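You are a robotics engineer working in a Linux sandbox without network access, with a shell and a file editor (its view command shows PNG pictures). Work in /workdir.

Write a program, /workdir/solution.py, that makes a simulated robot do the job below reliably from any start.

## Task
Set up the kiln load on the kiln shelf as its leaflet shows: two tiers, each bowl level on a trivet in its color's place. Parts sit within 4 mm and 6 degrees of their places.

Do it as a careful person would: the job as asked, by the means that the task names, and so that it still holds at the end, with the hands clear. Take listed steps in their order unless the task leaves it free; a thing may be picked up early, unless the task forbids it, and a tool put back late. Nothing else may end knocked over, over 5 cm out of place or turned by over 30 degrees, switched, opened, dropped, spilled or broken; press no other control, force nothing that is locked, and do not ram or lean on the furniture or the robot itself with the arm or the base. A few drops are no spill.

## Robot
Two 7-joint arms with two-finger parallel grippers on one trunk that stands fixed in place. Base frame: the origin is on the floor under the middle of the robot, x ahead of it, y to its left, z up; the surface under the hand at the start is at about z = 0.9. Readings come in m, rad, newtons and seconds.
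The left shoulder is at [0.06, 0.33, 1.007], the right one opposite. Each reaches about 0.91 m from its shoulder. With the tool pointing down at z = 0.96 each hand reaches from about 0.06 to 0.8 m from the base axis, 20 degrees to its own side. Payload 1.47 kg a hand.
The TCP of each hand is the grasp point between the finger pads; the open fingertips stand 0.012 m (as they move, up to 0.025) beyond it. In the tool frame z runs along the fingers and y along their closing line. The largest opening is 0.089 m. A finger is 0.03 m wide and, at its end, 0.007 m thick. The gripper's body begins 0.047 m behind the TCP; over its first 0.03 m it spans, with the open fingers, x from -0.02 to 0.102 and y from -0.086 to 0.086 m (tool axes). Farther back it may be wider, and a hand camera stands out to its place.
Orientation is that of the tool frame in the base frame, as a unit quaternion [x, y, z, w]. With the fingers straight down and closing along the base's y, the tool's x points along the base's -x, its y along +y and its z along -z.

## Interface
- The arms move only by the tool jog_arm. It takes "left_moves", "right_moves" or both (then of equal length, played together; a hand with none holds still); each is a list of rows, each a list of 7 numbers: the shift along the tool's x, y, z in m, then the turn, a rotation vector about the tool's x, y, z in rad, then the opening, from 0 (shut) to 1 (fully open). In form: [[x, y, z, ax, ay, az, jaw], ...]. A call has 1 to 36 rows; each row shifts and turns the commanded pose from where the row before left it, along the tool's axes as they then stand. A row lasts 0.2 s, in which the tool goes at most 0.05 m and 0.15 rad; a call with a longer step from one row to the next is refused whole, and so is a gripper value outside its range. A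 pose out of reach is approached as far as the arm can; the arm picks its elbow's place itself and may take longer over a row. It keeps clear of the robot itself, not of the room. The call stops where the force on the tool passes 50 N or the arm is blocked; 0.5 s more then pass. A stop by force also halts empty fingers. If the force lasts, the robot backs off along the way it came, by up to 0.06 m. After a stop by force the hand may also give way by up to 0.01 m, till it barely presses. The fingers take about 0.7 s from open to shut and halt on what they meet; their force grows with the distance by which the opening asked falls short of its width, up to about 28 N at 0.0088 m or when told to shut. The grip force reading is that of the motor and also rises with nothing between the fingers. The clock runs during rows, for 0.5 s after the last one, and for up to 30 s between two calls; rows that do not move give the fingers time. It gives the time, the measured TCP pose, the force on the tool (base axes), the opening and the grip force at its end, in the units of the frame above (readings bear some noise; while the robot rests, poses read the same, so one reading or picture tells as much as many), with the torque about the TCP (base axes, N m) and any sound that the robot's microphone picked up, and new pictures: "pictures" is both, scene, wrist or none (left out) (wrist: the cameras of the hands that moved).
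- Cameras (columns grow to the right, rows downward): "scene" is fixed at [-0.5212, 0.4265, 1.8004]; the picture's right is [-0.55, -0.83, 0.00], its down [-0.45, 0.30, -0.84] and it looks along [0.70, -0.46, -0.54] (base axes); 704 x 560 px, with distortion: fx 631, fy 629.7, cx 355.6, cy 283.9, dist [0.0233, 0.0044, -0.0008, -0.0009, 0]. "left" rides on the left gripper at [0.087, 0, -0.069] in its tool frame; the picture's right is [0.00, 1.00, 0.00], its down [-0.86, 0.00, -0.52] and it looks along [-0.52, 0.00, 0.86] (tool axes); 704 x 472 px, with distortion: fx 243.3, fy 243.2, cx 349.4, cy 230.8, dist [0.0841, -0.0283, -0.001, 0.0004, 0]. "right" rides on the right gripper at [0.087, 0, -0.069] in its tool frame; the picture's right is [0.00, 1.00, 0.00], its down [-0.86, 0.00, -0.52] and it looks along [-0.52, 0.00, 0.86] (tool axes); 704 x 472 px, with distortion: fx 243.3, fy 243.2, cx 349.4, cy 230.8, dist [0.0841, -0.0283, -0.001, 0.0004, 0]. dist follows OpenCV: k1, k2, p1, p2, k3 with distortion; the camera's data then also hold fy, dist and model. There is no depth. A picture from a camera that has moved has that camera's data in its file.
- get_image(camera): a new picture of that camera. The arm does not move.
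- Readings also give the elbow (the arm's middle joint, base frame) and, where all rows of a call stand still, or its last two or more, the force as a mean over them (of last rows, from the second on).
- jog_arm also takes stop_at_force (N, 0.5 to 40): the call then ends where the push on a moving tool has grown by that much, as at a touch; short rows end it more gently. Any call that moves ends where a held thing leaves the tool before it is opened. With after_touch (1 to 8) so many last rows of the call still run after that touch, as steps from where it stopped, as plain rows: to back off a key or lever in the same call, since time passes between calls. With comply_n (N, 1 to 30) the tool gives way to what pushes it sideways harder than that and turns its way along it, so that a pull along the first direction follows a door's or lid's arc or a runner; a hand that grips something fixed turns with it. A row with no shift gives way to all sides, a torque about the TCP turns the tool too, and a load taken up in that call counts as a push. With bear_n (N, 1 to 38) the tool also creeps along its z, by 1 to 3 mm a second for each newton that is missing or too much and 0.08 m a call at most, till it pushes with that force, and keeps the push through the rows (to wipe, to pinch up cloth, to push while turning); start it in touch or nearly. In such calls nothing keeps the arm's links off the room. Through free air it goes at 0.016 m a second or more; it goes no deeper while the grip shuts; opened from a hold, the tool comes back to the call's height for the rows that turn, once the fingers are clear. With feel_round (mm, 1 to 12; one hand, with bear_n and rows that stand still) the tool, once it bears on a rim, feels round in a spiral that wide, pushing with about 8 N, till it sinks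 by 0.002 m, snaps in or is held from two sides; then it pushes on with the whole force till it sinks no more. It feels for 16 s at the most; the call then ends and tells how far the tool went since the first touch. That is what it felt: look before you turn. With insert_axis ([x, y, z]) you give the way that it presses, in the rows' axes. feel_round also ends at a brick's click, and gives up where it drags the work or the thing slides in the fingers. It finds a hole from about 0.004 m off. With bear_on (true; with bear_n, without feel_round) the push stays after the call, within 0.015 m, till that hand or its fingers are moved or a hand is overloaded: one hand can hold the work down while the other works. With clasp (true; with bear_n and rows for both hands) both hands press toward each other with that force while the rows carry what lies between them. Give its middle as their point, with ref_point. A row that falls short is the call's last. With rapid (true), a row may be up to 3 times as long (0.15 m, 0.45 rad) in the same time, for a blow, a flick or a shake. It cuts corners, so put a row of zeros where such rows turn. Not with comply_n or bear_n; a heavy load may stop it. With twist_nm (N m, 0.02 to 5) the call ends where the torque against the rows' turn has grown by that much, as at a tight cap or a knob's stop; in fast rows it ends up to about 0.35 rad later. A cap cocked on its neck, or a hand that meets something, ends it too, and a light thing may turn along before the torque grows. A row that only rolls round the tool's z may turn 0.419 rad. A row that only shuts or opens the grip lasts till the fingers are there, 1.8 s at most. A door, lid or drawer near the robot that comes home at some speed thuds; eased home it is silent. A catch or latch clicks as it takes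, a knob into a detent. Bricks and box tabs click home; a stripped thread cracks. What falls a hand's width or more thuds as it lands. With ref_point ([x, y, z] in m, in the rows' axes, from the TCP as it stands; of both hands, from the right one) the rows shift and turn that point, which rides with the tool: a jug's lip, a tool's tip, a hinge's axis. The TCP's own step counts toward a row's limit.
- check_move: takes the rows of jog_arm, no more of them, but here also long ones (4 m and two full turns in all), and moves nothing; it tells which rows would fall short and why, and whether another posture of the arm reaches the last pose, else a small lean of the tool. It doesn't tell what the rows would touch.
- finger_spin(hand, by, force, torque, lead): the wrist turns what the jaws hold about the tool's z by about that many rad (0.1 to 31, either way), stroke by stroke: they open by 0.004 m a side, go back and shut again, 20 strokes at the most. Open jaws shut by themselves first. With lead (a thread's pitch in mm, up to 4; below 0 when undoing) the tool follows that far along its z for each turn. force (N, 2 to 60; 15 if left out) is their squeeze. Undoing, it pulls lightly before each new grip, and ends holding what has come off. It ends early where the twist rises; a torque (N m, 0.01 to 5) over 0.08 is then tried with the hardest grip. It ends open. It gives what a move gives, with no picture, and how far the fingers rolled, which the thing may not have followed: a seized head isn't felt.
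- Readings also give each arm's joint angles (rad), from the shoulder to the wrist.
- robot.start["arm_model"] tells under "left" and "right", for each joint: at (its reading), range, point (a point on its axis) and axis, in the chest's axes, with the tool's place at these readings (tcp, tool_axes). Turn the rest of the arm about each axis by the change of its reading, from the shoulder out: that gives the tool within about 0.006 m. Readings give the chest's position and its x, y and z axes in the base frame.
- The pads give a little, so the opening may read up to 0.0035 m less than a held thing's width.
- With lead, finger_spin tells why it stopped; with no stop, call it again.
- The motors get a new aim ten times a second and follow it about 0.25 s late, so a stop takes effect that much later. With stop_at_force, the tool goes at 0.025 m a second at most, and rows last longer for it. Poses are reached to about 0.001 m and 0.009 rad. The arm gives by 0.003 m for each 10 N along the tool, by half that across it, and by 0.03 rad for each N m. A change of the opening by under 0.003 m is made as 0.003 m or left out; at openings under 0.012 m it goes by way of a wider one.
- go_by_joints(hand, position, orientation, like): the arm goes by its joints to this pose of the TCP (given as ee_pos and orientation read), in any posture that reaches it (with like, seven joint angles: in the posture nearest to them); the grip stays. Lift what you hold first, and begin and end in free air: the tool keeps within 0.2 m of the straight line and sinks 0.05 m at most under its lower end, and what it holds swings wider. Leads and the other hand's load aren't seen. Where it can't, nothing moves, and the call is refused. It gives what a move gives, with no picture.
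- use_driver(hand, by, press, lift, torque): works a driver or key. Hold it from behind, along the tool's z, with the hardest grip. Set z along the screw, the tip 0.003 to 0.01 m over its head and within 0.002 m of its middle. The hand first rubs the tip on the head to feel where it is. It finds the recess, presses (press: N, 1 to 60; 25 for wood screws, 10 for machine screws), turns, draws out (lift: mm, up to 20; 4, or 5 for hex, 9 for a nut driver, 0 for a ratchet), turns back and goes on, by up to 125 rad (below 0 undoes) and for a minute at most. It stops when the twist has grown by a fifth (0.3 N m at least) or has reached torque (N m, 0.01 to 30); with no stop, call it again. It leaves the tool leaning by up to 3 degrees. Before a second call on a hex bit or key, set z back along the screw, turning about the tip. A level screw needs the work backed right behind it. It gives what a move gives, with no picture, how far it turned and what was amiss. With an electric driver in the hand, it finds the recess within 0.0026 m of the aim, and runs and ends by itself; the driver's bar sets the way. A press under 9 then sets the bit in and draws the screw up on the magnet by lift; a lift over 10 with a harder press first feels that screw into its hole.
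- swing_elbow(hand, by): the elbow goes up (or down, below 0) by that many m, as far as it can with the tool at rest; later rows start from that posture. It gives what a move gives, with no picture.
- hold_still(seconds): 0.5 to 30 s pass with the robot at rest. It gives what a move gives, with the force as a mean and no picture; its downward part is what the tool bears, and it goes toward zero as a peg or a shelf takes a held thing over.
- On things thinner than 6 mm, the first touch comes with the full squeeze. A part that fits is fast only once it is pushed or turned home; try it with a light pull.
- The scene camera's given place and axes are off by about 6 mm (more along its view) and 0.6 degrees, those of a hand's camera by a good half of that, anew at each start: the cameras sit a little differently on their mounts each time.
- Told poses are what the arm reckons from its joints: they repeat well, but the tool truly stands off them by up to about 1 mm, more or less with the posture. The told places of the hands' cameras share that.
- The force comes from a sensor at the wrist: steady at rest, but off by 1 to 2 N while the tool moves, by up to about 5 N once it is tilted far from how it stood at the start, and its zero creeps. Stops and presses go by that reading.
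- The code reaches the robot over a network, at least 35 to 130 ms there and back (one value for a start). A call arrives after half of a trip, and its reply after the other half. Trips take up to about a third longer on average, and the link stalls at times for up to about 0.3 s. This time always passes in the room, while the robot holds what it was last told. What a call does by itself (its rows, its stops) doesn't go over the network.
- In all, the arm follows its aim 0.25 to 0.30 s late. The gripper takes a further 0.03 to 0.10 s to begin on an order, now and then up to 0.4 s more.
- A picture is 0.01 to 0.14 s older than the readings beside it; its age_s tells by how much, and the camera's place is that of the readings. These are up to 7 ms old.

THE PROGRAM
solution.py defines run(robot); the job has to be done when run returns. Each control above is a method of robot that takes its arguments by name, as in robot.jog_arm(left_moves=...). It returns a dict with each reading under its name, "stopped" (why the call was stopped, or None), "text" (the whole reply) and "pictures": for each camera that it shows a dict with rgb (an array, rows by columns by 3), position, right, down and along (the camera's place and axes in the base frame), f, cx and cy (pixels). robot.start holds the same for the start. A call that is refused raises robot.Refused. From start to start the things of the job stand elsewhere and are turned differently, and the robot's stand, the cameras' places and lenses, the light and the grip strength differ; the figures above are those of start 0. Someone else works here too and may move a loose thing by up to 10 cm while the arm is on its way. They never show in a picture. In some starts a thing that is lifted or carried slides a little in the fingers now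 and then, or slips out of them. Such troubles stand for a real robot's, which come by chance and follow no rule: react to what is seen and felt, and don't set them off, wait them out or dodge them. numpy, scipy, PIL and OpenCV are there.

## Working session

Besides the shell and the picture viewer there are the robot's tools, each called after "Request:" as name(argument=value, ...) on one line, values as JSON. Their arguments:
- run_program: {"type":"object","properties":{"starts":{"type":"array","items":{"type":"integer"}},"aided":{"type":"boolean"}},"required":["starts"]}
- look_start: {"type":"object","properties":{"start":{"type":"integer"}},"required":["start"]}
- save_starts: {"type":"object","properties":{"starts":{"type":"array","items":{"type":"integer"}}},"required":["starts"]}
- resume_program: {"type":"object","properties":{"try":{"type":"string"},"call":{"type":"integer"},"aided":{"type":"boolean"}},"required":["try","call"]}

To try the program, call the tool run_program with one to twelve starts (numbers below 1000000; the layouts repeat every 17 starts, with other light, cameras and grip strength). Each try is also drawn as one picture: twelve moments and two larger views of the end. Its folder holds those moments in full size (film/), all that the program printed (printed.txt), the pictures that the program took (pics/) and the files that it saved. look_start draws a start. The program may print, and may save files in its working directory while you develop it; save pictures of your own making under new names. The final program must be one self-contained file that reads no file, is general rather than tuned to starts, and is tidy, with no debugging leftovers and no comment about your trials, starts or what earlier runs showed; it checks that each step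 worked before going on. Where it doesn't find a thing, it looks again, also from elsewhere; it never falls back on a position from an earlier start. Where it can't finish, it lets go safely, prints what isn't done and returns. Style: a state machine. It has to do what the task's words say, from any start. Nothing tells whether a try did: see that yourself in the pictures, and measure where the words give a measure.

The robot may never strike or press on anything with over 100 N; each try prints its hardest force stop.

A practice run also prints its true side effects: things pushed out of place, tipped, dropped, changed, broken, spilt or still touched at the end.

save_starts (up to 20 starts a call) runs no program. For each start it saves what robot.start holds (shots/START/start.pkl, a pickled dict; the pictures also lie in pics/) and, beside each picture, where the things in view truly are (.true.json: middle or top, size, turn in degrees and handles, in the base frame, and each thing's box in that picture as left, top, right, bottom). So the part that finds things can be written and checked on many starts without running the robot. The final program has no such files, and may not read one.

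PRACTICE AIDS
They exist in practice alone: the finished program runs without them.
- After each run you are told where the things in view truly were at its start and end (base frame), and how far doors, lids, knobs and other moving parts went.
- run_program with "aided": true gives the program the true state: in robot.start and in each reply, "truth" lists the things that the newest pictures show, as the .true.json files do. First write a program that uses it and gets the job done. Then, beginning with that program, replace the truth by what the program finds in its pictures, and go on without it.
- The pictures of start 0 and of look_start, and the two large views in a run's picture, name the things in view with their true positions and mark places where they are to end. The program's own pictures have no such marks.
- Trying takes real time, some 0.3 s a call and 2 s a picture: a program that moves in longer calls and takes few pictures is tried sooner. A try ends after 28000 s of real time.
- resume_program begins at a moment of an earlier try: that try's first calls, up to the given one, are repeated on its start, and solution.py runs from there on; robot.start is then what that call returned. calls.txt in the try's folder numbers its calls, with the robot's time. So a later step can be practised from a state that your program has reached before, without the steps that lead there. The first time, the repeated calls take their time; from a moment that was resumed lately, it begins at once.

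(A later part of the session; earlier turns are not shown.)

Request:
run_program(starts=[54409,56110,57811,59512,61213,62914])

```text
start 54409: the program ran to its end; ended at 738 s after 486 calls; force stops 0; side effects: none; picture: runs/031_start54409/film.png
truly, at the start (base frame, m): kiln shelf middle [0.427, -0.14, 0.907], turned -90.0 degrees; kiln post middle [0.539, 0.071, 0.927], turned -168.0 degrees; kiln post middle [0.553, -0.13, 0.927], turned -139.0 degrees; kiln post middle [0.572, -0.086, 0.927], turned 74.0 degrees; kiln post middle [0.595, -0.228, 0.927], turned 86.0 degrees; steel deck middle [0.496, -0.361, 0.92], turned -90.0 degrees; wing trivet middle [0.273, 0.183, 0.91], turned 113.0 degrees; red enamel bowl middle [0.51, -0.607, 0.91], turned -87.0 degrees; wing trivet middle [0.277, 0.036, 0.91], turned 62.0 degrees; yellow enamel bowl middle [0.641, -0.331, 0.91], turned 83.0 degrees; wing trivet middle [0.481, 0.021, 0.91], turned -26.0 degrees; green enamel bowl middle [0.505, -0.527, 0.91], turned 165.0 degrees; wing trivet middle [0.565, 0.0, 0.91], turned 55.0 degrees; blue enamel bowl middle [0.583, -0.581, 0.91], turned 85.0 degrees; wing trivet middle [0.535, 0.193, 0.91], turned 29.0 degrees; orange enamel bowl middle [0.645, -0.654, 0.91], turned -100.0 degrees
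truly, at the end (base frame, m): kiln shelf middle [0.427, -0.14, 0.907], turned -90.0 degrees; kiln post middle [0.5, -0.211, 0.936], turned 162.0 degrees; kiln post middle [0.355, -0.213, 0.936], turned -139.0 degrees; kiln post middle [0.355, -0.068, 0.936], turned 79.0 degrees; steel deck middle [0.427, -0.141, 0.975], turned -90.0 degrees; wing trivet middle [0.481, -0.14, 0.975], turned -90.0 degrees; wing trivet middle [0.401, -0.095, 0.975], turned 31.0 degrees; orange enamel bowl middle [0.474, -0.139, 0.983], turned -25.0 degrees; purple enamel bowl middle [0.402, -0.099, 0.983], turned 65.0 degrees; wing trivet middle [0.4, -0.178, 0.975], turned 30.0 degrees; white enamel bowl middle [0.404, -0.182, 0.983], turned -94.0 degrees; firing fork middle [0.32, -0.535, 0.911], turned -86.0 degrees; firebrick scrap middle [0.52, -0.692, 0.902], turned -70.0 degrees; settling jar middle [0.42, 0.15, 0.962], turned -90.0 degrees; spare trivet middle [0.607, -0.74, 0.907], turned -90.0 degrees
Trouble in CARRY: stopped in row 13 (right hand): the held thing left the tool
The kiln load is set up.

start 56110: the program ran to its end; ended at 824 s after 498 calls; force stops 0; side effects: none; picture: runs/031_start56110/film.png
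truly, at the start (base frame, m): kiln shelf middle [0.543, -0.062, 0.907], turned 180.0 degrees; kiln post middle [0.541, 0.083, 0.927], turned 143.0 degrees; kiln post middle [0.449, 0.068, 0.927], turned 68.0 degrees; kiln post middle [0.677, 0.012, 0.927], turned -36.0 degrees; kiln post middle [0.663, 0.138, 0.927], turned 5.0 degrees; steel deck middle [0.604, -0.258, 0.92], turned -90.0 degrees; wing trivet middle [0.645, 0.197, 0.91], turned -96.0 degrees; red enamel bowl middle [0.698, -0.396, 0.91], turned -152.0 degrees; wing trivet middle [0.528, 0.14, 0.91], turned 77.0 degrees; yellow enamel bowl middle [0.75, -0.243, 0.91], turned 61.0 degrees; wing trivet middle [0.458, 0.125, 0.91], turned 83.0 degrees; green enamel bowl middle [0.727, -0.541, 0.91], turned -102.0 degrees; wing trivet middle [0.609, 0.112, 0.91], turned -10.0 degrees; blue enamel bowl middle [0.613, -0.49, 0.91], turned 160.0 degrees; wing trivet middle [0.39, 0.009, 0.91], turned -69.0 degrees; orange enamel bowl middle [0.376, -0.116, 0.91], turned 96.0 degrees
truly, at the end (base frame, m): kiln shelf middle [0.543, -0.062, 0.907], turned 180.0 degrees; kiln post middle [0.47, -0.134, 0.936], turned 125.0 degrees; kiln post middle [0.614, -0.134, 0.936], turned 38.0 degrees; kiln post middle [0.471, 0.01, 0.936], turned -51.0 degrees; steel deck middle [0.543, -0.062, 0.975], turned 179.0 degrees; wing trivet middle [0.516, -0.026, 0.921], turned -60.0 degrees; red enamel bowl middle [0.576, -0.094, 0.929], turned -123.0 degrees; wing trivet middle [0.497, -0.035, 0.975], turned 59.0 degrees; yellow enamel bowl middle [0.51, -0.093, 0.929], turned 15.0 degrees; wing trivet middle [0.538, -0.106, 0.975], turned 60.0 degrees; blue enamel bowl middle [0.51, -0.029, 0.929], turned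 -155.0 degrees; wing trivet middle [0.515, -0.093, 0.921], turned -61.0 degrees; orange enamel bowl middle [0.544, -0.109, 0.983], turned 140.0 degrees; wing trivet middle [0.576, -0.102, 0.921], turned 180.0 degrees; purple enamel bowl middle [0.586, -0.037, 0.983], turned 60.0 degrees; wing trivet middle [0.591, -0.036, 0.975], turned -61.0 degrees
Trouble in CARRY: stopped in row 9 (right hand): the held thing left the tool
The kiln load is set up.

start 57811: the program ran to its end; ended at 604 s after 396 calls; force stops 0; side effects: none; picture: runs/031_start57811/film.png
truly, at the start (base frame, m): kiln shelf middle [0.454, -0.194, 0.907], turned -89.0 degrees; kiln post middle [0.406, -0.049, 0.927], turned -136.0 degrees; kiln post middle [0.579, 0.013, 0.927], turned -162.0 degrees; kiln post middle [0.494, -0.563, 0.927], turned 168.0 degrees; kiln post middle [0.633, -0.275, 0.927], turned 170.0 degrees; steel deck middle [0.559, -0.417, 0.92], turned -84.0 degrees; wing trivet middle [0.31, -0.02, 0.91], turned -88.0 degrees; red enamel bowl middle [0.698, -0.514, 0.91], turned 161.0 degrees; wing trivet middle [0.37, 0.04, 0.91], turned 98.0 degrees; yellow enamel bowl middle [0.7, -0.425, 0.91], turned -83.0 degrees; wing trivet middle [0.633, -0.081, 0.91], turned -156.0 degrees; green enamel bowl middle [0.574, -0.58, 0.91], turned -178.0 degrees; wing trivet middle [0.564, 0.161, 0.91], turned -166.0 degrees; blue enamel bowl middle [0.578, -0.648, 0.91], turned 63.0 degrees; wing trivet middle [0.385, 0.191, 0.91], turned 11.0 degrees; orange enamel bowl middle [0.495, -0.722, 0.91], turned -180.0 degrees
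truly, at the end (base frame, m): kiln shelf middle [0.454, -0.194, 0.907], turned -89.0 degrees; kiln post middle [0.383, -0.267, 0.936], turned 168.0 degrees; kiln post middle [0.382, -0.124, 0.936], turned -132.0 degrees; kiln post middle [0.526, -0.266, 0.936], turned 171.0 degrees; steel deck middle [0.455, -0.195, 0.975], turned -90.0 degrees; wing trivet middle [0.494, -0.227, 0.921], turned -89.0 degrees; wing trivet middle [0.427, -0.149, 0.975], turned 30.0 degrees; yellow enamel bowl middle [0.488, -0.226, 0.929], turned -112.0 degrees; wing trivet middle [0.429, -0.232, 0.975], turned 30.0 degrees; blue enamel bowl middle [0.422, -0.227, 0.929], turned 108.0 degrees; wing trivet middle [0.509, -0.195, 0.975], turned -90.0 degrees; orange enamel bowl middle [0.503, -0.194, 0.983], turned -117.0 degrees; wing trivet middle [0.419, -0.222, 0.921], turned 31.0 degrees; purple enamel bowl middle [0.432, -0.154, 0.983], turned 67.0 degrees; white enamel bowl middle [0.432, -0.235, 0.983], turned -9.0 degrees; firing fork middle [0.37, -0.585, 0.911], turned -86.0 degrees
The kiln load is set up.

start 59512: the program ran to its end; ended at 704 s after 453 calls; force stops 0; side effects: none; picture: runs/031_start59512/film.png
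truly, at the start (base frame, m): kiln shelf middle [0.515, -0.145, 0.907], turned -90.0 degrees; kiln post middle [0.442, 0.033, 0.927], turned -92.0 degrees; kiln post middle [0.687, 0.142, 0.927], turned 61.0 degrees; kiln post middle [0.669, -0.121, 0.927], turned 28.0 degrees; kiln post middle [0.686, 0.024, 0.927], turned -76.0 degrees; steel deck middle [0.585, -0.387, 0.92], turned -91.0 degrees; wing trivet middle [0.361, 0.0, 0.91], turned 58.0 degrees; red enamel bowl middle [0.526, -0.658, 0.91], turned -72.0 degrees; wing trivet middle [0.403, 0.113, 0.91], turned -155.0 degrees; yellow enamel bowl middle [0.668, -0.241, 0.91], turned 10.0 degrees; wing trivet middle [0.581, 0.261, 0.91], turned 52.0 degrees; green enamel bowl middle [0.372, -0.231, 0.91], turned -158.0 degrees; wing trivet middle [0.658, -0.05, 0.91], turned -124.0 degrees; blue enamel bowl middle [0.738, -0.615, 0.91], turned 138.0 degrees; wing trivet middle [0.508, -0.005, 0.91], turned -128.0 degrees; orange enamel bowl middle [0.601, -0.545, 0.91], turned 166.0 degrees
truly, at the end (base frame, m): kiln shelf middle [0.515, -0.145, 0.907], turned -90.0 degrees; kiln post middle [0.586, -0.072, 0.936], turned -107.0 degrees; kiln post middle [0.444, -0.072, 0.936], turned 30.0 degrees; kiln post middle [0.586, -0.217, 0.936], turned 28.0 degrees; kiln post middle [0.443, -0.217, 0.936], turned -91.0 degrees; steel deck middle [0.515, -0.146, 0.975], turned -90.0 degrees; wing trivet middle [0.546, -0.172, 0.921], turned 30.0 degrees; yellow enamel bowl middle [0.549, -0.178, 0.929], turned 40.0 degrees; wing trivet middle [0.489, -0.183, 0.975], turned 30.0 degrees; blue enamel bowl middle [0.482, -0.178, 0.929], turned 127.0 degrees; wing trivet middle [0.569, -0.147, 0.975], turned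 -89.0 degrees; orange enamel bowl middle [0.564, -0.145, 0.983], turned -119.0 degrees; purple enamel bowl middle [0.491, -0.104, 0.983], turned 122.0 degrees; wing trivet middle [0.489, -0.099, 0.975], turned 30.0 degrees; white enamel bowl middle [0.492, -0.187, 0.983], turned 41.0 degrees; firing fork middle [0.42, -0.535, 0.911], turned -86.0 degrees
Trouble in CARRY: stopped in row 15 (right hand): the held thing left the tool
The kiln load is set up.

start 61213: the program ran to its end; ended at 634 s after 412 calls; force stops 0; side effects: none; picture: runs/031_start61213/film.png
truly, at the start (base frame, m): kiln shelf middle [0.419, -0.1, 0.907], turned 173.0 degrees; kiln post middle [0.595, -0.05, 0.927], turned -57.0 degrees; kiln post middle [0.645, 0.139, 0.927], turned -55.0 degrees; kiln post middle [0.582, -0.171, 0.927], turned -141.0 degrees; kiln post middle [0.692, -0.247, 0.927], turned 150.0 degrees; steel deck middle [0.55, -0.31, 0.92], turned -90.0 degrees; wing trivet middle [0.587, 0.22, 0.91], turned -139.0 degrees; red enamel bowl middle [0.599, -0.56, 0.91], turned -30.0 degrees; wing trivet middle [0.419, 0.089, 0.91], turned 21.0 degrees; yellow enamel bowl middle [0.639, -0.458, 0.91], turned 59.0 degrees; wing trivet middle [0.485, 0.038, 0.91], turned -89.0 degrees; green enamel bowl middle [0.463, -0.479, 0.91], turned -74.0 degrees; wing trivet middle [0.565, 0.016, 0.91], turned -30.0 degrees; blue enamel bowl middle [0.69, -0.557, 0.91], turned 74.0 degrees; wing trivet middle [0.322, 0.129, 0.91], turned 4.0 degrees; orange enamel bowl middle [0.539, -0.446, 0.91], turned 56.0 degrees
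truly, at the end (base frame, m): kiln shelf middle [0.419, -0.1, 0.907], turned 173.0 degrees; kiln post middle [0.482, -0.18, 0.936], turned -64.0 degrees; kiln post middle [0.357, -0.02, 0.936], turned -123.0 degrees; kiln post middle [0.34, -0.162, 0.936], turned -118.0 degrees; steel deck middle [0.42, -0.1, 0.975], turned 173.0 degrees; wing trivet middle [0.413, -0.154, 0.975], turned 173.0 degrees; red enamel bowl middle [0.448, -0.137, 0.929], turned 23.0 degrees; yellow enamel bowl middle [0.382, -0.128, 0.929], turned 98.0 degrees; wing trivet middle [0.388, -0.127, 0.921], turned -67.0 degrees; green enamel bowl middle [0.455, -0.072, 0.929], turned -22.0 degrees; wing trivet middle [0.454, -0.135, 0.921], turned -68.0 degrees; orange enamel bowl middle [0.415, -0.148, 0.983], turned 94.0 degrees; wing trivet middle [0.387, -0.069, 0.975], turned -67.0 degrees; purple enamel bowl middle [0.464, -0.082, 0.983], turned 113.0 degrees; wing trivet middle [0.47, -0.079, 0.975], turned -67.0 degrees; white enamel bowl middle [0.382, -0.071, 0.983], turned 159.0 degrees
The kiln load is set up.

start 62914: the program ran to its end; ended at 641 s after 413 calls; force stops 0; side effects: none; picture: runs/031_start62914/film.png
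truly, at the start (base frame, m): kiln shelf middle [0.442, -0.081, 0.907], turned -91.0 degrees; kiln post middle [0.306, 0.033, 0.927], turned 74.0 degrees; kiln post middle [0.282, -0.143, 0.927], turned -58.0 degrees; kiln post middle [0.311, 0.095, 0.927], turned 114.0 degrees; kiln post middle [0.52, 0.081, 0.927], turned -73.0 degrees; steel deck middle [0.492, -0.298, 0.92], turned -86.0 degrees; wing trivet middle [0.282, -0.07, 0.91], turned 38.0 degrees; red enamel bowl middle [0.644, -0.321, 0.91], turned 166.0 degrees; wing trivet middle [0.276, 0.159, 0.91], turned -164.0 degrees; yellow enamel bowl middle [0.632, -0.458, 0.91], turned -119.0 degrees; wing trivet middle [0.393, 0.081, 0.91], turned -28.0 degrees; green enamel bowl middle [0.613, -0.576, 0.91], turned 87.0 degrees; wing trivet middle [0.58, 0.159, 0.91], turned -179.0 degrees; blue enamel bowl middle [0.443, -0.599, 0.91], turned 45.0 degrees; wing trivet middle [0.441, 0.294, 0.91], turned -117.0 degrees; orange enamel bowl middle [0.489, -0.442, 0.91], turned -27.0 degrees
truly, at the end (base frame, m): kiln shelf middle [0.442, -0.081, 0.907], turned -91.0 degrees; kiln post middle [0.37, -0.153, 0.936], turned 58.0 degrees; kiln post middle [0.515, -0.011, 0.936], turned -59.0 degrees; kiln post middle [0.514, -0.154, 0.936], turned 69.0 degrees; kiln post middle [0.372, -0.009, 0.936], turned -73.0 degrees; steel deck middle [0.442, -0.081, 0.975], turned -91.0 degrees; wing trivet middle [0.473, -0.109, 0.921], turned 29.0 degrees; yellow enamel bowl middle [0.477, -0.115, 0.929], turned -59.0 degrees; wing trivet middle [0.406, -0.119, 0.921], turned 150.0 degrees; blue enamel bowl middle [0.41, -0.114, 0.929], turned 119.0 degrees; wing trivet middle [0.424, -0.122, 0.975], turned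 -89.0 degrees; orange enamel bowl middle [0.49, -0.081, 0.983], turned 32.0 degrees; wing trivet middle [0.496, -0.081, 0.975], turned -91.0 degrees; purple enamel bowl middle [0.419, -0.039, 0.983], turned -28.0 degrees; wing trivet middle [0.416, -0.044, 0.975], turned 150.0 degrees; white enamel bowl middle [0.418, -0.121, 0.983], turned -114.0 degrees
truly, parts that move: left top drawer slides from 0 (shut) to 400 (open) mm: 0 at the start, 0 to 0 on the way, 0 at the end
The kiln load is set up.
```

```bash
cd /workdir && cat tru.py && python ver.py 031_start54409,.427,-.14,-90 031_start56110,.543,-.062,180 031_start57811,.454,-.194,-89 031_start59512,.515,-.145,-90 031_start61213,.419,-.1,173 031_start62914,.442,-.081,-91
```

```text
"""tru.py < text: offsets of the listed parts from their places"""
import sys,re
from lib import *
for l in sys.stdin:
    if ':' not in l:continue
    T=[(n.strip().replace('enamel ',''),np.array(eval(c)),np.radians(float(y)+90)) for n,c,y in re.findall(r'([a-z ]+) middle (\[.*?\]), turned (\S+) deg',l)]
    S=next(level(c[0],c[1],.9,y) for n,c,y in T if 'shelf' in n);base={'shelf':S,'deck':S@PLAN[12].pose};ws=[];wy=[];wz=[]
    for n,c,y in T:
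        k=n.split()[-1]
        if k not in COUNTS or n=='trivet':continue
        if k=='trivet':c[:2]-=.0063*np.array([np.cos(y),np.sin(y)])
        G=[base[p.base]@p.pose for p in PLAN if p.kind==k and (k!='bowl' or p.name==n)]
        mid=lambda g:g[:3,3]+UP*(.02 if k=='deck' else HEIGHTS[k]/2)
        g=min(G,key=lambda g:np.linalg.norm(mid(g)-c));ws.append((round(np.linalg.norm((mid(g)-c)[:2])*1e3,1),n));wz.append(round(abs(mid(g)-c)[2]*1e3,1))
        if k in PERIODS:wy.append(round(abs(np.degrees(wrap(y-heading(g),PERIODS[k])))))
    print(l.split(':')[0],len(ws),'parts; worst shift',max(ws),'height',max(wz),'turn',max(wy))
031_start54409 0.3/0(0.93) 0.6/0(0.89) 0.7/0(0.93) 1.0/0(0.93) 0.6/0(0.78) 0.6/0(0.81) 0.7/0(0.85) 0.5/0(0.83) 1.0/0(0.90) 0.1/0(0.93) 0.6/0(0.91)
031_start56110 1.3/0(0.92) 1.9/0(0.83) 0.7/0(0.92) 0.2/0(0.93) 0.6/0(0.81) 0.6/0(0.80) 0.5/0(0.77) 0.5/0(0.83) 0.9/0(0.91) 1.3/0(0.93) 1.2/0(0.89)
031_start57811 0.9/0(0.93) 1.4/0(0.91) 0.9/0(0.93) 0.9/0(0.93) 0.7/0(0.83) 0.5/0(0.86) 0.5/0(0.86) 0.3/0(0.87) 0.6/0(0.92) 1.3/0(0.93) 1.0/0(0.92)
031_start59512 0.2/0(0.91) 0.6/0(0.87) 0.7/0(0.93) 0.4/0(0.93) 1.0/0(0.78) 1.0/0(0.81) 1.0/0(0.82) 0.5/0(0.82) 0.8/0(0.89) 0.9/0(0.93) 0.7/0(0.89)
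031_start61213 0.7/0(0.91) 0.8/0(0.86) 1.2/0(0.92) 1.0/0(0.93) 0.6/0(0.82) 1.1/0(0.82) 0.8/0(0.77) 1.0/0(0.81) 0.5/0(0.92) 0.6/0(0.93) 0.5/0(0.88)
031_start62914 1.0/0(0.92) 2.1/0(0.87) 0.1/0(0.93) 0.8/0(0.93) 0.9/0(0.79) 0.5/0(0.81) 0.9/0(0.86) 0.9/0(0.81) 0.3/0(0.90) 0.2/0(0.93) 0.8/0(0.90)
```

```bash
cd /workdir && python tru.py <<E
54409: kiln shelf middle [0.427, -0.14, 0.907], turned -90.0 degrees; kiln post middle [0.5, -0.211, 0.936], turned 162.0 degrees; kiln post middle [0.355, -0.213, 0.936], turned -139.0 degrees; kiln post middle [0.355, -0.068, 0.936], turned 79.0 degrees; steel deck middle [0.427, -0.141, 0.975], turned -90.0 degrees; wing trivet middle [0.481, -0.14, 0.975], turned -90.0 degrees; wing trivet middle [0.401, -0.095, 0.975], turned 31.0 degrees; orange enamel bowl middle [0.474, -0.139, 0.983], turned -25.0 degrees; purple enamel bowl middle [0.402, -0.099, 0.983], turned 65.0 degrees; wing trivet middle [0.4, -0.178, 0.975], turned 30.0 degrees; white enamel bowl middle [0.404, -0.182, 0.983], turned -94.0 degrees
56110: kiln shelf middle [0.543, -0.062, 0.907], turned 180.0 degrees; kiln post middle [0.47, -0.134, 0.936], turned 125.0 degrees; kiln post middle [0.614, -0.134, 0.936], turned 38.0 degrees; kiln post middle [0.471, 0.01, 0.936], turned -51.0 degrees; steel deck middle [0.543, -0.062, 0.975], turned 179.0 degrees; wing trivet middle [0.516, -0.026, 0.921], turned -60.0 degrees; red enamel bowl middle [0.576, -0.094, 0.929], turned -123.0 degrees; wing trivet middle [0.497, -0.035, 0.975], turned 59.0 degrees; yellow enamel bowl middle [0.51, -0.093, 0.929], turned 15.0 degrees; wing trivet middle [0.538, -0.106, 0.975], turned 60.0 degrees; blue enamel bowl middle [0.51, -0.029, 0.929], turned -155.0 degrees; wing trivet middle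 [0.515, -0.093, 0.921], turned -61.0 degrees; orange enamel bowl middle [0.544, -0.109, 0.983], turned 140.0 degrees; wing trivet middle [0.576, -0.102, 0.921], turned 180.0 degrees; purple enamel bowl middle [0.586, -0.037, 0.983], turned 60.0 degrees; wing trivet middle [0.591, -0.036, 0.975], turned -61.0 degrees
57811: kiln shelf middle [0.454, -0.194, 0.907], turned -89.0 degrees; kiln post middle [0.383, -0.267, 0.936], turned 168.0 degrees; kiln post middle [0.382, -0.124, 0.936], turned -132.0 degrees; kiln post middle [0.526, -0.266, 0.936], turned 171.0 degrees; steel deck middle [0.455, -0.195, 0.975], turned -90.0 degrees; wing trivet middle [0.494, -0.227, 0.921], turned -89.0 degrees; wing trivet middle [0.427, -0.149, 0.975], turned 30.0 degrees; yellow enamel bowl middle [0.488, -0.226, 0.929], turned -112.0 degrees; wing trivet middle [0.429, -0.232, 0.975], turned 30.0 degrees; blue enamel bowl middle [0.422, -0.227, 0.929], turned 108.0 degrees; wing trivet middle [0.509, -0.195, 0.975], turned -90.0 degrees; orange enamel bowl middle [0.503, -0.194, 0.983], turned -117.0 degrees; wing trivet middle [0.419, -0.222, 0.921], turned 31.0 degrees; purple enamel bowl middle [0.432, -0.154, 0.983], turned 67.0 degrees; white enamel bowl middle [0.432, -0.235, 0.983], turned -9.0 degrees
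59512: kiln shelf middle [0.515, -0.145, 0.907], turned -90.0 degrees; kiln post middle [0.586, -0.072, 0.936], turned -107.0 degrees; kiln post middle [0.444, -0.072, 0.936], turned 30.0 degrees; kiln post middle [0.586, -0.217, 0.936], turned 28.0 degrees; kiln post middle [0.443, -0.217, 0.936], turned -91.0 degrees; steel deck middle [0.515, -0.146, 0.975], turned -90.0 degrees; wing trivet middle [0.546, -0.172, 0.921], turned 30.0 degrees; yellow enamel bowl middle [0.549, -0.178, 0.929], turned 40.0 degrees; wing trivet middle [0.489, -0.183, 0.975], turned 30.0 degrees; blue enamel bowl middle [0.482, -0.178, 0.929], turned 127.0 degrees; wing trivet middle [0.569, -0.147, 0.975], turned -89.0 degrees; orange enamel bowl middle [0.564, -0.145, 0.983], turned -119.0 degrees; purple enamel bowl middle [0.491, -0.104, 0.983], turned 122.0 degrees; wing trivet middle [0.489, -0.099, 0.975], turned 30.0 degrees; white enamel bowl middle [0.492, -0.187, 0.983], turned 41.0 degrees
61213: kiln shelf middle [0.419, -0.1, 0.907], turned 173.0 degrees; kiln post middle [0.482, -0.18, 0.936], turned -64.0 degrees; kiln post middle [0.357, -0.02, 0.936], turned -123.0 degrees; kiln post middle [0.34, -0.162, 0.936], turned -118.0 degrees; steel deck middle [0.42, -0.1, 0.975], turned 173.0 degrees; wing trivet middle [0.413, -0.154, 0.975], turned 173.0 degrees; red enamel bowl middle [0.448, -0.137, 0.929], turned 23.0 degrees; yellow enamel bowl middle [0.382, -0.128, 0.929], turned 98.0 degrees; wing trivet middle [0.388, -0.127, 0.921], turned -67.0 degrees; green enamel bowl middle [0.455, -0.072, 0.929], turned -22.0 degrees; wing trivet middle [0.454, -0.135, 0.921], turned -68.0 degrees; orange enamel bowl middle [0.415, -0.148, 0.983], turned 94.0 degrees; wing trivet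 middle [0.387, -0.069, 0.975], turned -67.0 degrees; purple enamel bowl middle [0.464, -0.082, 0.983], turned 113.0 degrees; wing trivet middle [0.47, -0.079, 0.975], turned -67.0 degrees; white enamel bowl middle [0.382, -0.071, 0.983], turned 159.0 degrees
62914: kiln shelf middle [0.442, -0.081, 0.907], turned -91.0 degrees; kiln post middle [0.37, -0.153, 0.936], turned 58.0 degrees; kiln post middle [0.515, -0.011, 0.936], turned -59.0 degrees; kiln post middle [0.514, -0.154, 0.936], turned 69.0 degrees; kiln post middle [0.372, -0.009, 0.936], turned -73.0 degrees; steel deck middle [0.442, -0.081, 0.975], turned -91.0 degrees; wing trivet middle [0.473, -0.109, 0.921], turned 29.0 degrees; yellow enamel bowl middle [0.477, -0.115, 0.929], turned -59.0 degrees; wing trivet middle [0.406, -0.119, 0.921], turned 150.0 degrees; blue enamel bowl middle [0.41, -0.114, 0.929], turned 119.0 degrees; wing trivet middle [0.424, -0.122, 0.975], turned -89.0 degrees; orange enamel bowl middle [0.49, -0.081, 0.983], turned 32.0 degrees; wing trivet middle [0.496, -0.081, 0.975], turned -91.0 degrees; purple enamel bowl middle [0.419, -0.039, 0.983], turned -28.0 degrees; wing trivet middle [0.416, -0.044, 0.975], turned 150.0 degrees; white enamel bowl middle [0.418, -0.121, 0.983], turned -114.0 degrees
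E
```

```text
54409 10 parts; worst shift (np.float64(2.3), 'wing trivet') height 0.7 turn 1
56110 15 parts; worst shift (np.float64(2.0), 'yellow bowl') height 0.7 turn 1
57811 14 parts; worst shift (np.float64(3.0), 'purple bowl') height 0.7 turn 1
59512 14 parts; worst shift (np.float64(2.2), 'wing trivet') height 0.7 turn 1
61213 15 parts; worst shift (np.float64(1.9), 'orange bowl') height 0.7 turn 1
62914 15 parts; worst shift (np.float64(2.6), 'yellow bowl') height 0.7 turn 2
```

View /workdir/v.png

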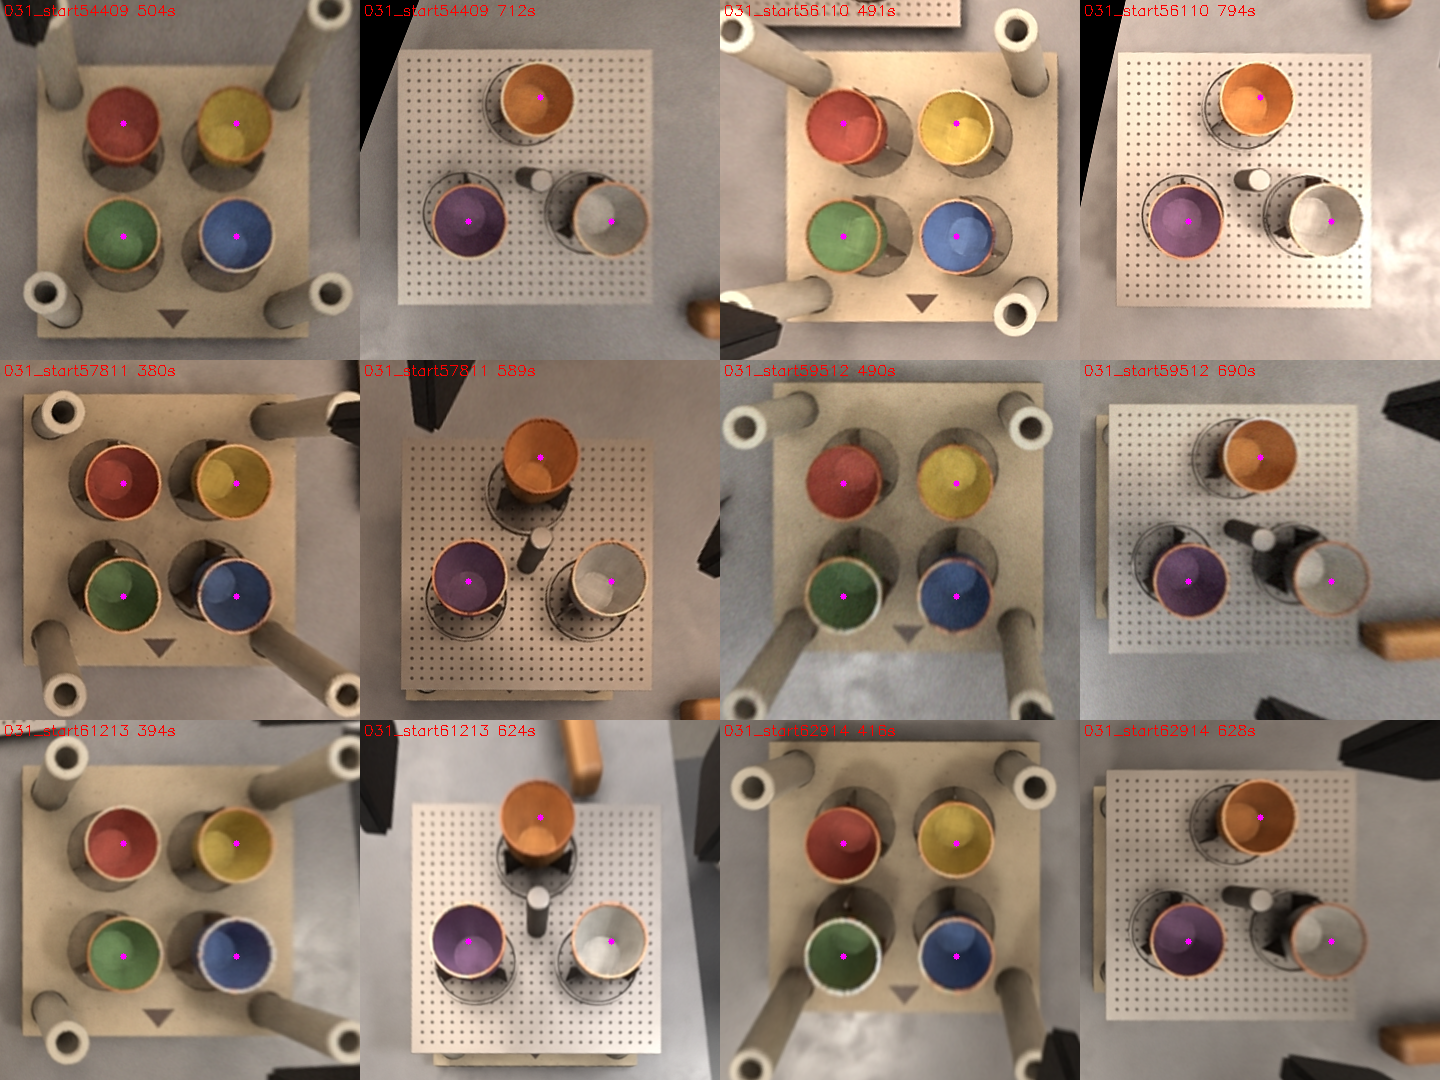

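Request:
run_program(starts=[64615,66316,68000,69701,71402,73103])

```text
start 64615: the program ran to its end; ended at 628 s after 417 calls; force stops 0; side effects: none; picture: runs/032_start64615/film.png
truly, at the start (base frame, m): kiln shelf middle [0.431, -0.055, 0.907], turned 87.0 degrees; kiln post middle [0.458, 0.165, 0.927], turned 59.0 degrees; kiln post middle [0.632, -0.252, 0.927], turned 109.0 degrees; kiln post middle [0.558, -0.017, 0.927], turned 164.0 degrees; kiln post middle [0.64, -0.158, 0.927], turned -132.0 degrees; steel deck middle [0.494, -0.257, 0.92], turned -87.0 degrees; wing trivet middle [0.271, 0.012, 0.91], turned -51.0 degrees; red enamel bowl middle [0.425, -0.418, 0.91], turned -146.0 degrees; wing trivet middle [0.292, -0.142, 0.91], turned -118.0 degrees; yellow enamel bowl middle [0.539, -0.392, 0.91], turned -166.0 degrees; wing trivet middle [0.499, 0.083, 0.91], turned -66.0 degrees; green enamel bowl middle [0.61, -0.476, 0.91], turned 177.0 degrees; wing trivet middle [0.549, 0.178, 0.91], turned -112.0 degrees; blue enamel bowl middle [0.502, -0.47, 0.91], turned -72.0 degrees; wing trivet middle [0.333, 0.105, 0.91], turned -81.0 degrees; orange enamel bowl middle [0.633, -0.359, 0.91], turned 25.0 degrees
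truly, at the end (base frame, m): kiln shelf middle [0.431, -0.055, 0.907], turned 87.0 degrees; kiln post middle [0.355, -0.122, 0.936], turned 135.0 degrees; kiln post middle [0.363, 0.02, 0.936], turned -176.0 degrees; steel deck middle [0.431, -0.055, 0.975], turned 87.0 degrees; red enamel bowl middle [0.396, -0.087, 0.929], turned -88.0 degrees; wing trivet middle [0.399, -0.091, 0.921], turned -154.0 degrees; yellow enamel bowl middle [0.4, -0.02, 0.929], turned -124.0 degrees; wing trivet middle [0.454, -0.103, 0.975], turned -154.0 degrees; wing trivet middle [0.403, -0.025, 0.921], turned -153.0 degrees; orange enamel bowl middle [0.383, -0.052, 0.983], turned 68.0 degrees; wing trivet middle [0.452, -0.014, 0.975], turned 86.0 degrees; purple enamel bowl middle [0.454, -0.097, 0.983], turned -137.0 degrees; wing trivet middle [0.377, -0.052, 0.975], turned 87.0 degrees; white enamel bowl middle [0.457, -0.013, 0.983], turned -164.0 degrees; firing fork middle [0.32, -0.435, 0.911], turned -86.0 degrees; settling jar lid middle [0.42, 0.243, 1.02], turned -82.0 degrees
The kiln load is set up.

start 66316: the program ran to its end; ended at 632 s after 406 calls; force stops 0; side effects: none; picture: runs/032_start66316/film.png
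truly, at the start (base frame, m): kiln shelf middle [0.463, -0.004, 0.907], turned 3.0 degrees; kiln post middle [0.619, 0.22, 0.927], turned 169.0 degrees; kiln post middle [0.74, 0.199, 0.927], turned 68.0 degrees; kiln post middle [0.713, 0.148, 0.927], turned 179.0 degrees; kiln post middle [0.536, 0.129, 0.927], turned -139.0 degrees; steel deck middle [0.637, -0.205, 0.92], turned -87.0 degrees; wing trivet middle [0.461, 0.138, 0.91], turned 178.0 degrees; red enamel bowl middle [0.723, -0.438, 0.91], turned -114.0 degrees; wing trivet middle [0.686, 0.081, 0.91], turned -17.0 degrees; yellow enamel bowl middle [0.775, -0.201, 0.91], turned 88.0 degrees; wing trivet middle [0.655, 0.156, 0.91], turned -13.0 degrees; green enamel bowl middle [0.581, -0.366, 0.91], turned 40.0 degrees; wing trivet middle [0.647, -0.001, 0.91], turned 13.0 degrees; blue enamel bowl middle [0.796, -0.473, 0.91], turned -102.0 degrees; wing trivet middle [0.438, 0.263, 0.91], turned -40.0 degrees; orange enamel bowl middle [0.655, -0.377, 0.91], turned -90.0 degrees
truly, at the end (base frame, m): kiln shelf middle [0.463, -0.004, 0.907], turned 3.0 degrees; kiln post middle [0.532, 0.071, 0.936], turned 142.0 degrees; kiln post middle [0.538, -0.072, 0.936], turned 39.0 degrees; kiln post middle [0.395, -0.079, 0.936], turned 106.0 degrees; kiln post middle [0.388, 0.064, 0.936], turned -121.0 degrees; steel deck middle [0.464, -0.003, 0.975], turned 3.0 degrees; wing trivet middle [0.424, -0.023, 0.975], turned 2.0 degrees; wing trivet middle [0.503, -0.039, 0.921], turned -117.0 degrees; green enamel bowl middle [0.432, -0.039, 0.929], turned 87.0 degrees; blue enamel bowl middle [0.497, -0.036, 0.929], turned -174.0 degrees; wing trivet middle [0.437, -0.041, 0.921], turned -117.0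 degrees; orange enamel bowl middle [0.462, 0.046, 0.983], turned -42.0 degrees; wing trivet middle [0.512, -0.028, 0.975], turned -116.0 degrees; purple enamel bowl middle [0.425, -0.029, 0.983], turned 78.0 degrees; wing trivet middle [0.456, 0.042, 0.975], turned 123.0 degrees; white enamel bowl middle [0.506, -0.024, 0.983], turned 47.0 degrees
The kiln load is set up.

start 68000: the program ran to its end; ended at 848 s after 534 calls; force stops 0; side effects: none; picture: runs/032_start68000/film.png
truly, at the start (base frame, m): kiln shelf middle [0.437, -0.004, 0.907], turned -82.0 degrees; kiln post middle [0.489, 0.204, 0.927], turned -161.0 degrees; kiln post middle [0.588, 0.08, 0.927], turned 141.0 degrees; kiln post middle [0.414, 0.172, 0.927], turned -120.0 degrees; kiln post middle [0.621, -0.261, 0.927], turned -113.0 degrees; steel deck middle [0.485, -0.217, 0.92], turned -92.0 degrees; wing trivet middle [0.258, 0.157, 0.91], turned 169.0 degrees; red enamel bowl middle [0.581, -0.422, 0.91], turned -158.0 degrees; wing trivet middle [0.269, 0.037, 0.91], turned 125.0 degrees; yellow enamel bowl middle [0.64, -0.202, 0.91], turned -71.0 degrees; wing trivet middle [0.569, 0.17, 0.91], turned -127.0 degrees; green enamel bowl middle [0.276, -0.057, 0.91], turned 48.0 degrees; wing trivet middle [0.569, 0.338, 0.91], turned -45.0 degrees; blue enamel bowl middle [0.647, -0.333, 0.91], turned -98.0 degrees; wing trivet middle [0.439, 0.437, 0.91], turned 26.0 degrees; orange enamel bowl middle [0.46, -0.409, 0.91], turned 145.0 degrees
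truly, at the end (base frame, m): kiln shelf middle [0.437, -0.004, 0.907], turned -82.0 degrees; kiln post middle [0.376, -0.086, 0.936], turned 159.0 degrees; kiln post middle [0.355, 0.057, 0.936], turned 179.0 degrees; kiln post middle [0.518, -0.066, 0.936], turned -142.0 degrees; kiln post middle [0.498, 0.078, 0.936], turned -73.0 degrees; steel deck middle [0.436, -0.004, 0.975], turned -82.0 degrees; yellow enamel bowl middle [0.475, -0.032, 0.929], turned 18.0 degrees; wing trivet middle [0.416, -0.054, 0.975], turned 158.0 degrees; wing trivet middle [0.415, -0.04, 0.921], turned -82.0 degrees; blue enamel bowl middle [0.409, -0.041, 0.929], turned -75.0 degrees; wing trivet middle [0.412, 0.035, 0.975], turned -82.0 degrees; orange enamel bowl middle [0.484, 0.004, 0.983], turned -156.0 degrees; wing trivet middle [0.47, -0.028, 0.921], turned 39.0 degrees; purple enamel bowl middle [0.407, 0.033, 0.983], turned -68.0 degrees; wing trivet middle [0.482, -0.003, 0.975], turned 158.0 degrees; white enamel bowl middle [0.418, -0.05, 0.983], turned -44.0 degrees
Trouble in CARRY: stopped in row 4 (left hand): the held thing left the tool
Trouble in CARRY: stopped in row 4 (left hand): the held thing left the tool
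Trouble in CARRY: stopped in row 10 (right hand): the held thing left the tool
The kiln load is set up.

start 69701: the program ran to its end; ended at 605 s after 398 calls; force stops 0; side effects: none; picture: runs/032_start69701/film.png
truly, at the start (base frame, m): kiln shelf middle [0.543, -0.105, 0.907], turned -93.0 degrees; kiln post middle [0.679, -0.195, 0.927], turned -174.0 degrees; kiln post middle [0.406, -0.089, 0.927], turned 162.0 degrees; kiln post middle [0.423, 0.055, 0.927], turned -105.0 degrees; kiln post middle [0.569, 0.062, 0.927], turned -112.0 degrees; steel deck middle [0.638, -0.325, 0.92], turned -92.0 degrees; wing trivet middle [0.489, 0.033, 0.91], turned -122.0 degrees; red enamel bowl middle [0.656, -0.571, 0.91], turned 109.0 degrees; wing trivet middle [0.723, 0.185, 0.91], turned 32.0 degrees; yellow enamel bowl middle [0.713, -0.089, 0.91], turned 125.0 degrees; wing trivet middle [0.682, -0.003, 0.91], turned -110.0 degrees; green enamel bowl middle [0.645, -0.49, 0.91], turned 94.0 degrees; wing trivet middle [0.625, 0.084, 0.91], turned -164.0 degrees; blue enamel bowl middle [0.778, -0.33, 0.91], turned -58.0 degrees; wing trivet middle [0.421, 0.165, 0.91], turned 140.0 degrees; orange enamel bowl middle [0.798, -0.487, 0.91], turned -17.0 degrees
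truly, at the end (base frame, m): kiln shelf middle [0.543, -0.105, 0.907], turned -93.0 degrees; kiln post middle [0.612, -0.18, 0.936], turned 145.0 degrees; kiln post middle [0.475, -0.03, 0.936], turned -122.0 degrees; kiln post middle [0.467, -0.174, 0.936], turned -129.0 degrees; steel deck middle [0.544, -0.105, 0.975], turned -93.0 degrees; wing trivet middle [0.589, -0.102, 0.975], turned 27.0 degrees; yellow enamel bowl middle [0.573, -0.141, 0.929], turned 33.0 degrees; wing trivet middle [0.528, -0.063, 0.975], turned -92.0 degrees; wing trivet middle [0.514, -0.151, 0.975], turned 148.0 degrees; blue enamel bowl middle [0.509, -0.137, 0.929], turned 29.0 degrees; wing trivet middle [0.571, -0.145, 0.921], turned 147.0 degrees; orange enamel bowl middle [0.592, -0.107, 0.983], turned 25.0 degrees; purple enamel bowl middle [0.522, -0.063, 0.983], turned -125.0 degrees; wing trivet middle [0.514, -0.137, 0.921], turned -93.0 degrees; white enamel bowl middle [0.518, -0.147, 0.983], turned -141.0 degrees; firing fork middle [0.47, -0.485, 0.911], turned -86.0 degrees
The kiln load is set up.

start 71402: the program ran to its end; ended at 629 s after 425 calls; force stops 0; side effects: none; picture: runs/032_start71402/film.png
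truly, at the start (base frame, m): kiln shelf middle [0.514, -0.19, 0.907], turned -96.0 degrees; kiln post middle [0.432, 0.048, 0.927], turned 140.0 degrees; kiln post middle [0.391, -0.035, 0.927], turned 3.0 degrees; kiln post middle [0.66, -0.074, 0.927], turned -69.0 degrees; kiln post middle [0.379, -0.315, 0.927], turned 125.0 degrees; steel deck middle [0.58, -0.393, 0.92], turned -89.0 degrees; wing trivet middle [0.372, -0.184, 0.91], turned -19.0 degrees; red enamel bowl middle [0.575, -0.636, 0.91], turned -101.0 degrees; wing trivet middle [0.659, -0.143, 0.91], turned -69.0 degrees; yellow enamel bowl middle [0.745, -0.402, 0.91], turned -78.0 degrees; wing trivet middle [0.38, 0.225, 0.91], turned -77.0 degrees; green enamel bowl middle [0.521, -0.528, 0.91], turned 167.0 degrees; wing trivet middle [0.54, -0.029, 0.91], turned -58.0 degrees; blue enamel bowl middle [0.685, -0.621, 0.91], turned -64.0 degrees; wing trivet middle [0.452, -0.008, 0.91], turned 100.0 degrees; orange enamel bowl middle [0.714, -0.488, 0.91], turned -65.0 degrees
truly, at the end (base frame, m): kiln shelf middle [0.514, -0.19, 0.907], turned -96.0 degrees; kiln post middle [0.436, -0.253, 0.936], turned 28.0 degrees; kiln post middle [0.45, -0.11, 0.936], turned -60.0 degrees; kiln post middle [0.578, -0.269, 0.936], turned 133.0 degrees; steel deck middle [0.515, -0.19, 0.975], turned -96.0 degrees; yellow enamel bowl middle [0.544, -0.226, 0.929], turned 80.0 degrees; wing trivet middle [0.549, -0.226, 0.921], turned -96.0 degrees; wing trivet middle [0.569, -0.196, 0.975], turned -96.0 degrees; blue enamel bowl middle [0.479, -0.219, 0.929], turned -130.0 degrees; wing trivet middle [0.476, -0.214, 0.921], turned 24.0 degrees; orange enamel bowl middle [0.562, -0.194,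 0.983], turned -11.0 degrees; wing trivet middle [0.483, -0.233, 0.975], turned 144.0 degrees; purple enamel bowl middle [0.495, -0.147, 0.983], turned 42.0 degrees; wing trivet middle [0.493, -0.142, 0.975], turned 24.0 degrees; white enamel bowl middle [0.487, -0.229, 0.983], turned -111.0 degrees; firing fork middle [0.42, -0.585, 0.911], turned -86.0 degrees
The kiln load is set up.

start 73103: the program ran to its end; ended at 705 s after 468 calls; force stops 0; side effects: none; picture: runs/032_start73103/film.png
truly, at the start (base frame, m): kiln shelf middle [0.415, -0.195, 0.907], turned -90.0 degrees; kiln post middle [0.438, -0.061, 0.927], turned 88.0 degrees; kiln post middle [0.338, 0.018, 0.927], turned 56.0 degrees; kiln post middle [0.565, -0.16, 0.927], turned -28.0 degrees; kiln post middle [0.556, -0.051, 0.927], turned 135.0 degrees; steel deck middle [0.511, -0.405, 0.92], turned -92.0 degrees; wing trivet middle [0.256, -0.141, 0.91], turned -176.0 degrees; red enamel bowl middle [0.645, -0.534, 0.91], turned -93.0 degrees; wing trivet middle [0.269, -0.046, 0.91], turned -103.0 degrees; yellow enamel bowl middle [0.566, -0.567, 0.91], turned 90.0 degrees; wing trivet middle [0.269, -0.26, 0.91], turned 117.0 degrees; green enamel bowl middle [0.434, -0.745, 0.91], turned -45.0 degrees; wing trivet middle [0.304, 0.127, 0.91], turned -20.0 degrees; blue enamel bowl middle [0.6, -0.689, 0.91], turned 137.0 degrees; wing trivet middle [0.275, 0.034, 0.91], turned -149.0 degrees; orange enamel bowl middle [0.416, -0.538, 0.91], turned 14.0 degrees
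truly, at the end (base frame, m): kiln shelf middle [0.415, -0.195, 0.907], turned -90.0 degrees; kiln post middle [0.487, -0.122, 0.936], turned 69.0 degrees; kiln post middle [0.342, -0.267, 0.936], turned 11.0 degrees; kiln post middle [0.342, -0.123, 0.936], turned -14.0 degrees; kiln post middle [0.487, -0.267, 0.936], turned 120.0 degrees; steel deck middle [0.415, -0.196, 0.975], turned -90.0 degrees; wing trivet middle [0.444, -0.168, 0.921], turned 150.0 degrees; wing trivet middle [0.388, -0.162, 0.921], turned -90.0 degrees; yellow enamel bowl middle [0.447, -0.229, 0.929], turned 135.0 degrees; wing trivet middle [0.445, -0.233, 0.921], turned 150.0 degrees; wing trivet middle [0.397, -0.237, 0.975], turned -90.0 degrees; blue enamel bowl middle [0.381, -0.229, 0.929], turned 165.0 degrees; wing trivet middle [0.461, -0.2, 0.975], turned 150.0 degrees; orange enamel bowl middle [0.463, -0.195, 0.983], turned 89.0 degrees; wing trivet middle [0.389, -0.159, 0.975], turned 150.0 degrees; purple enamel bowl middle [0.391, -0.154, 0.983], turned 70.0 degrees
truly, parts that move: left top drawer slides from 0 (shut) to 400 (open) mm: 0 at the start, 0 to 0 on the way, 0 at the end; middle top drawer slides from 0 (shut) to 400 (open) mm: 0 at the start, 0 to 0 on the way, 0 at the end
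The kiln load is set up.
```

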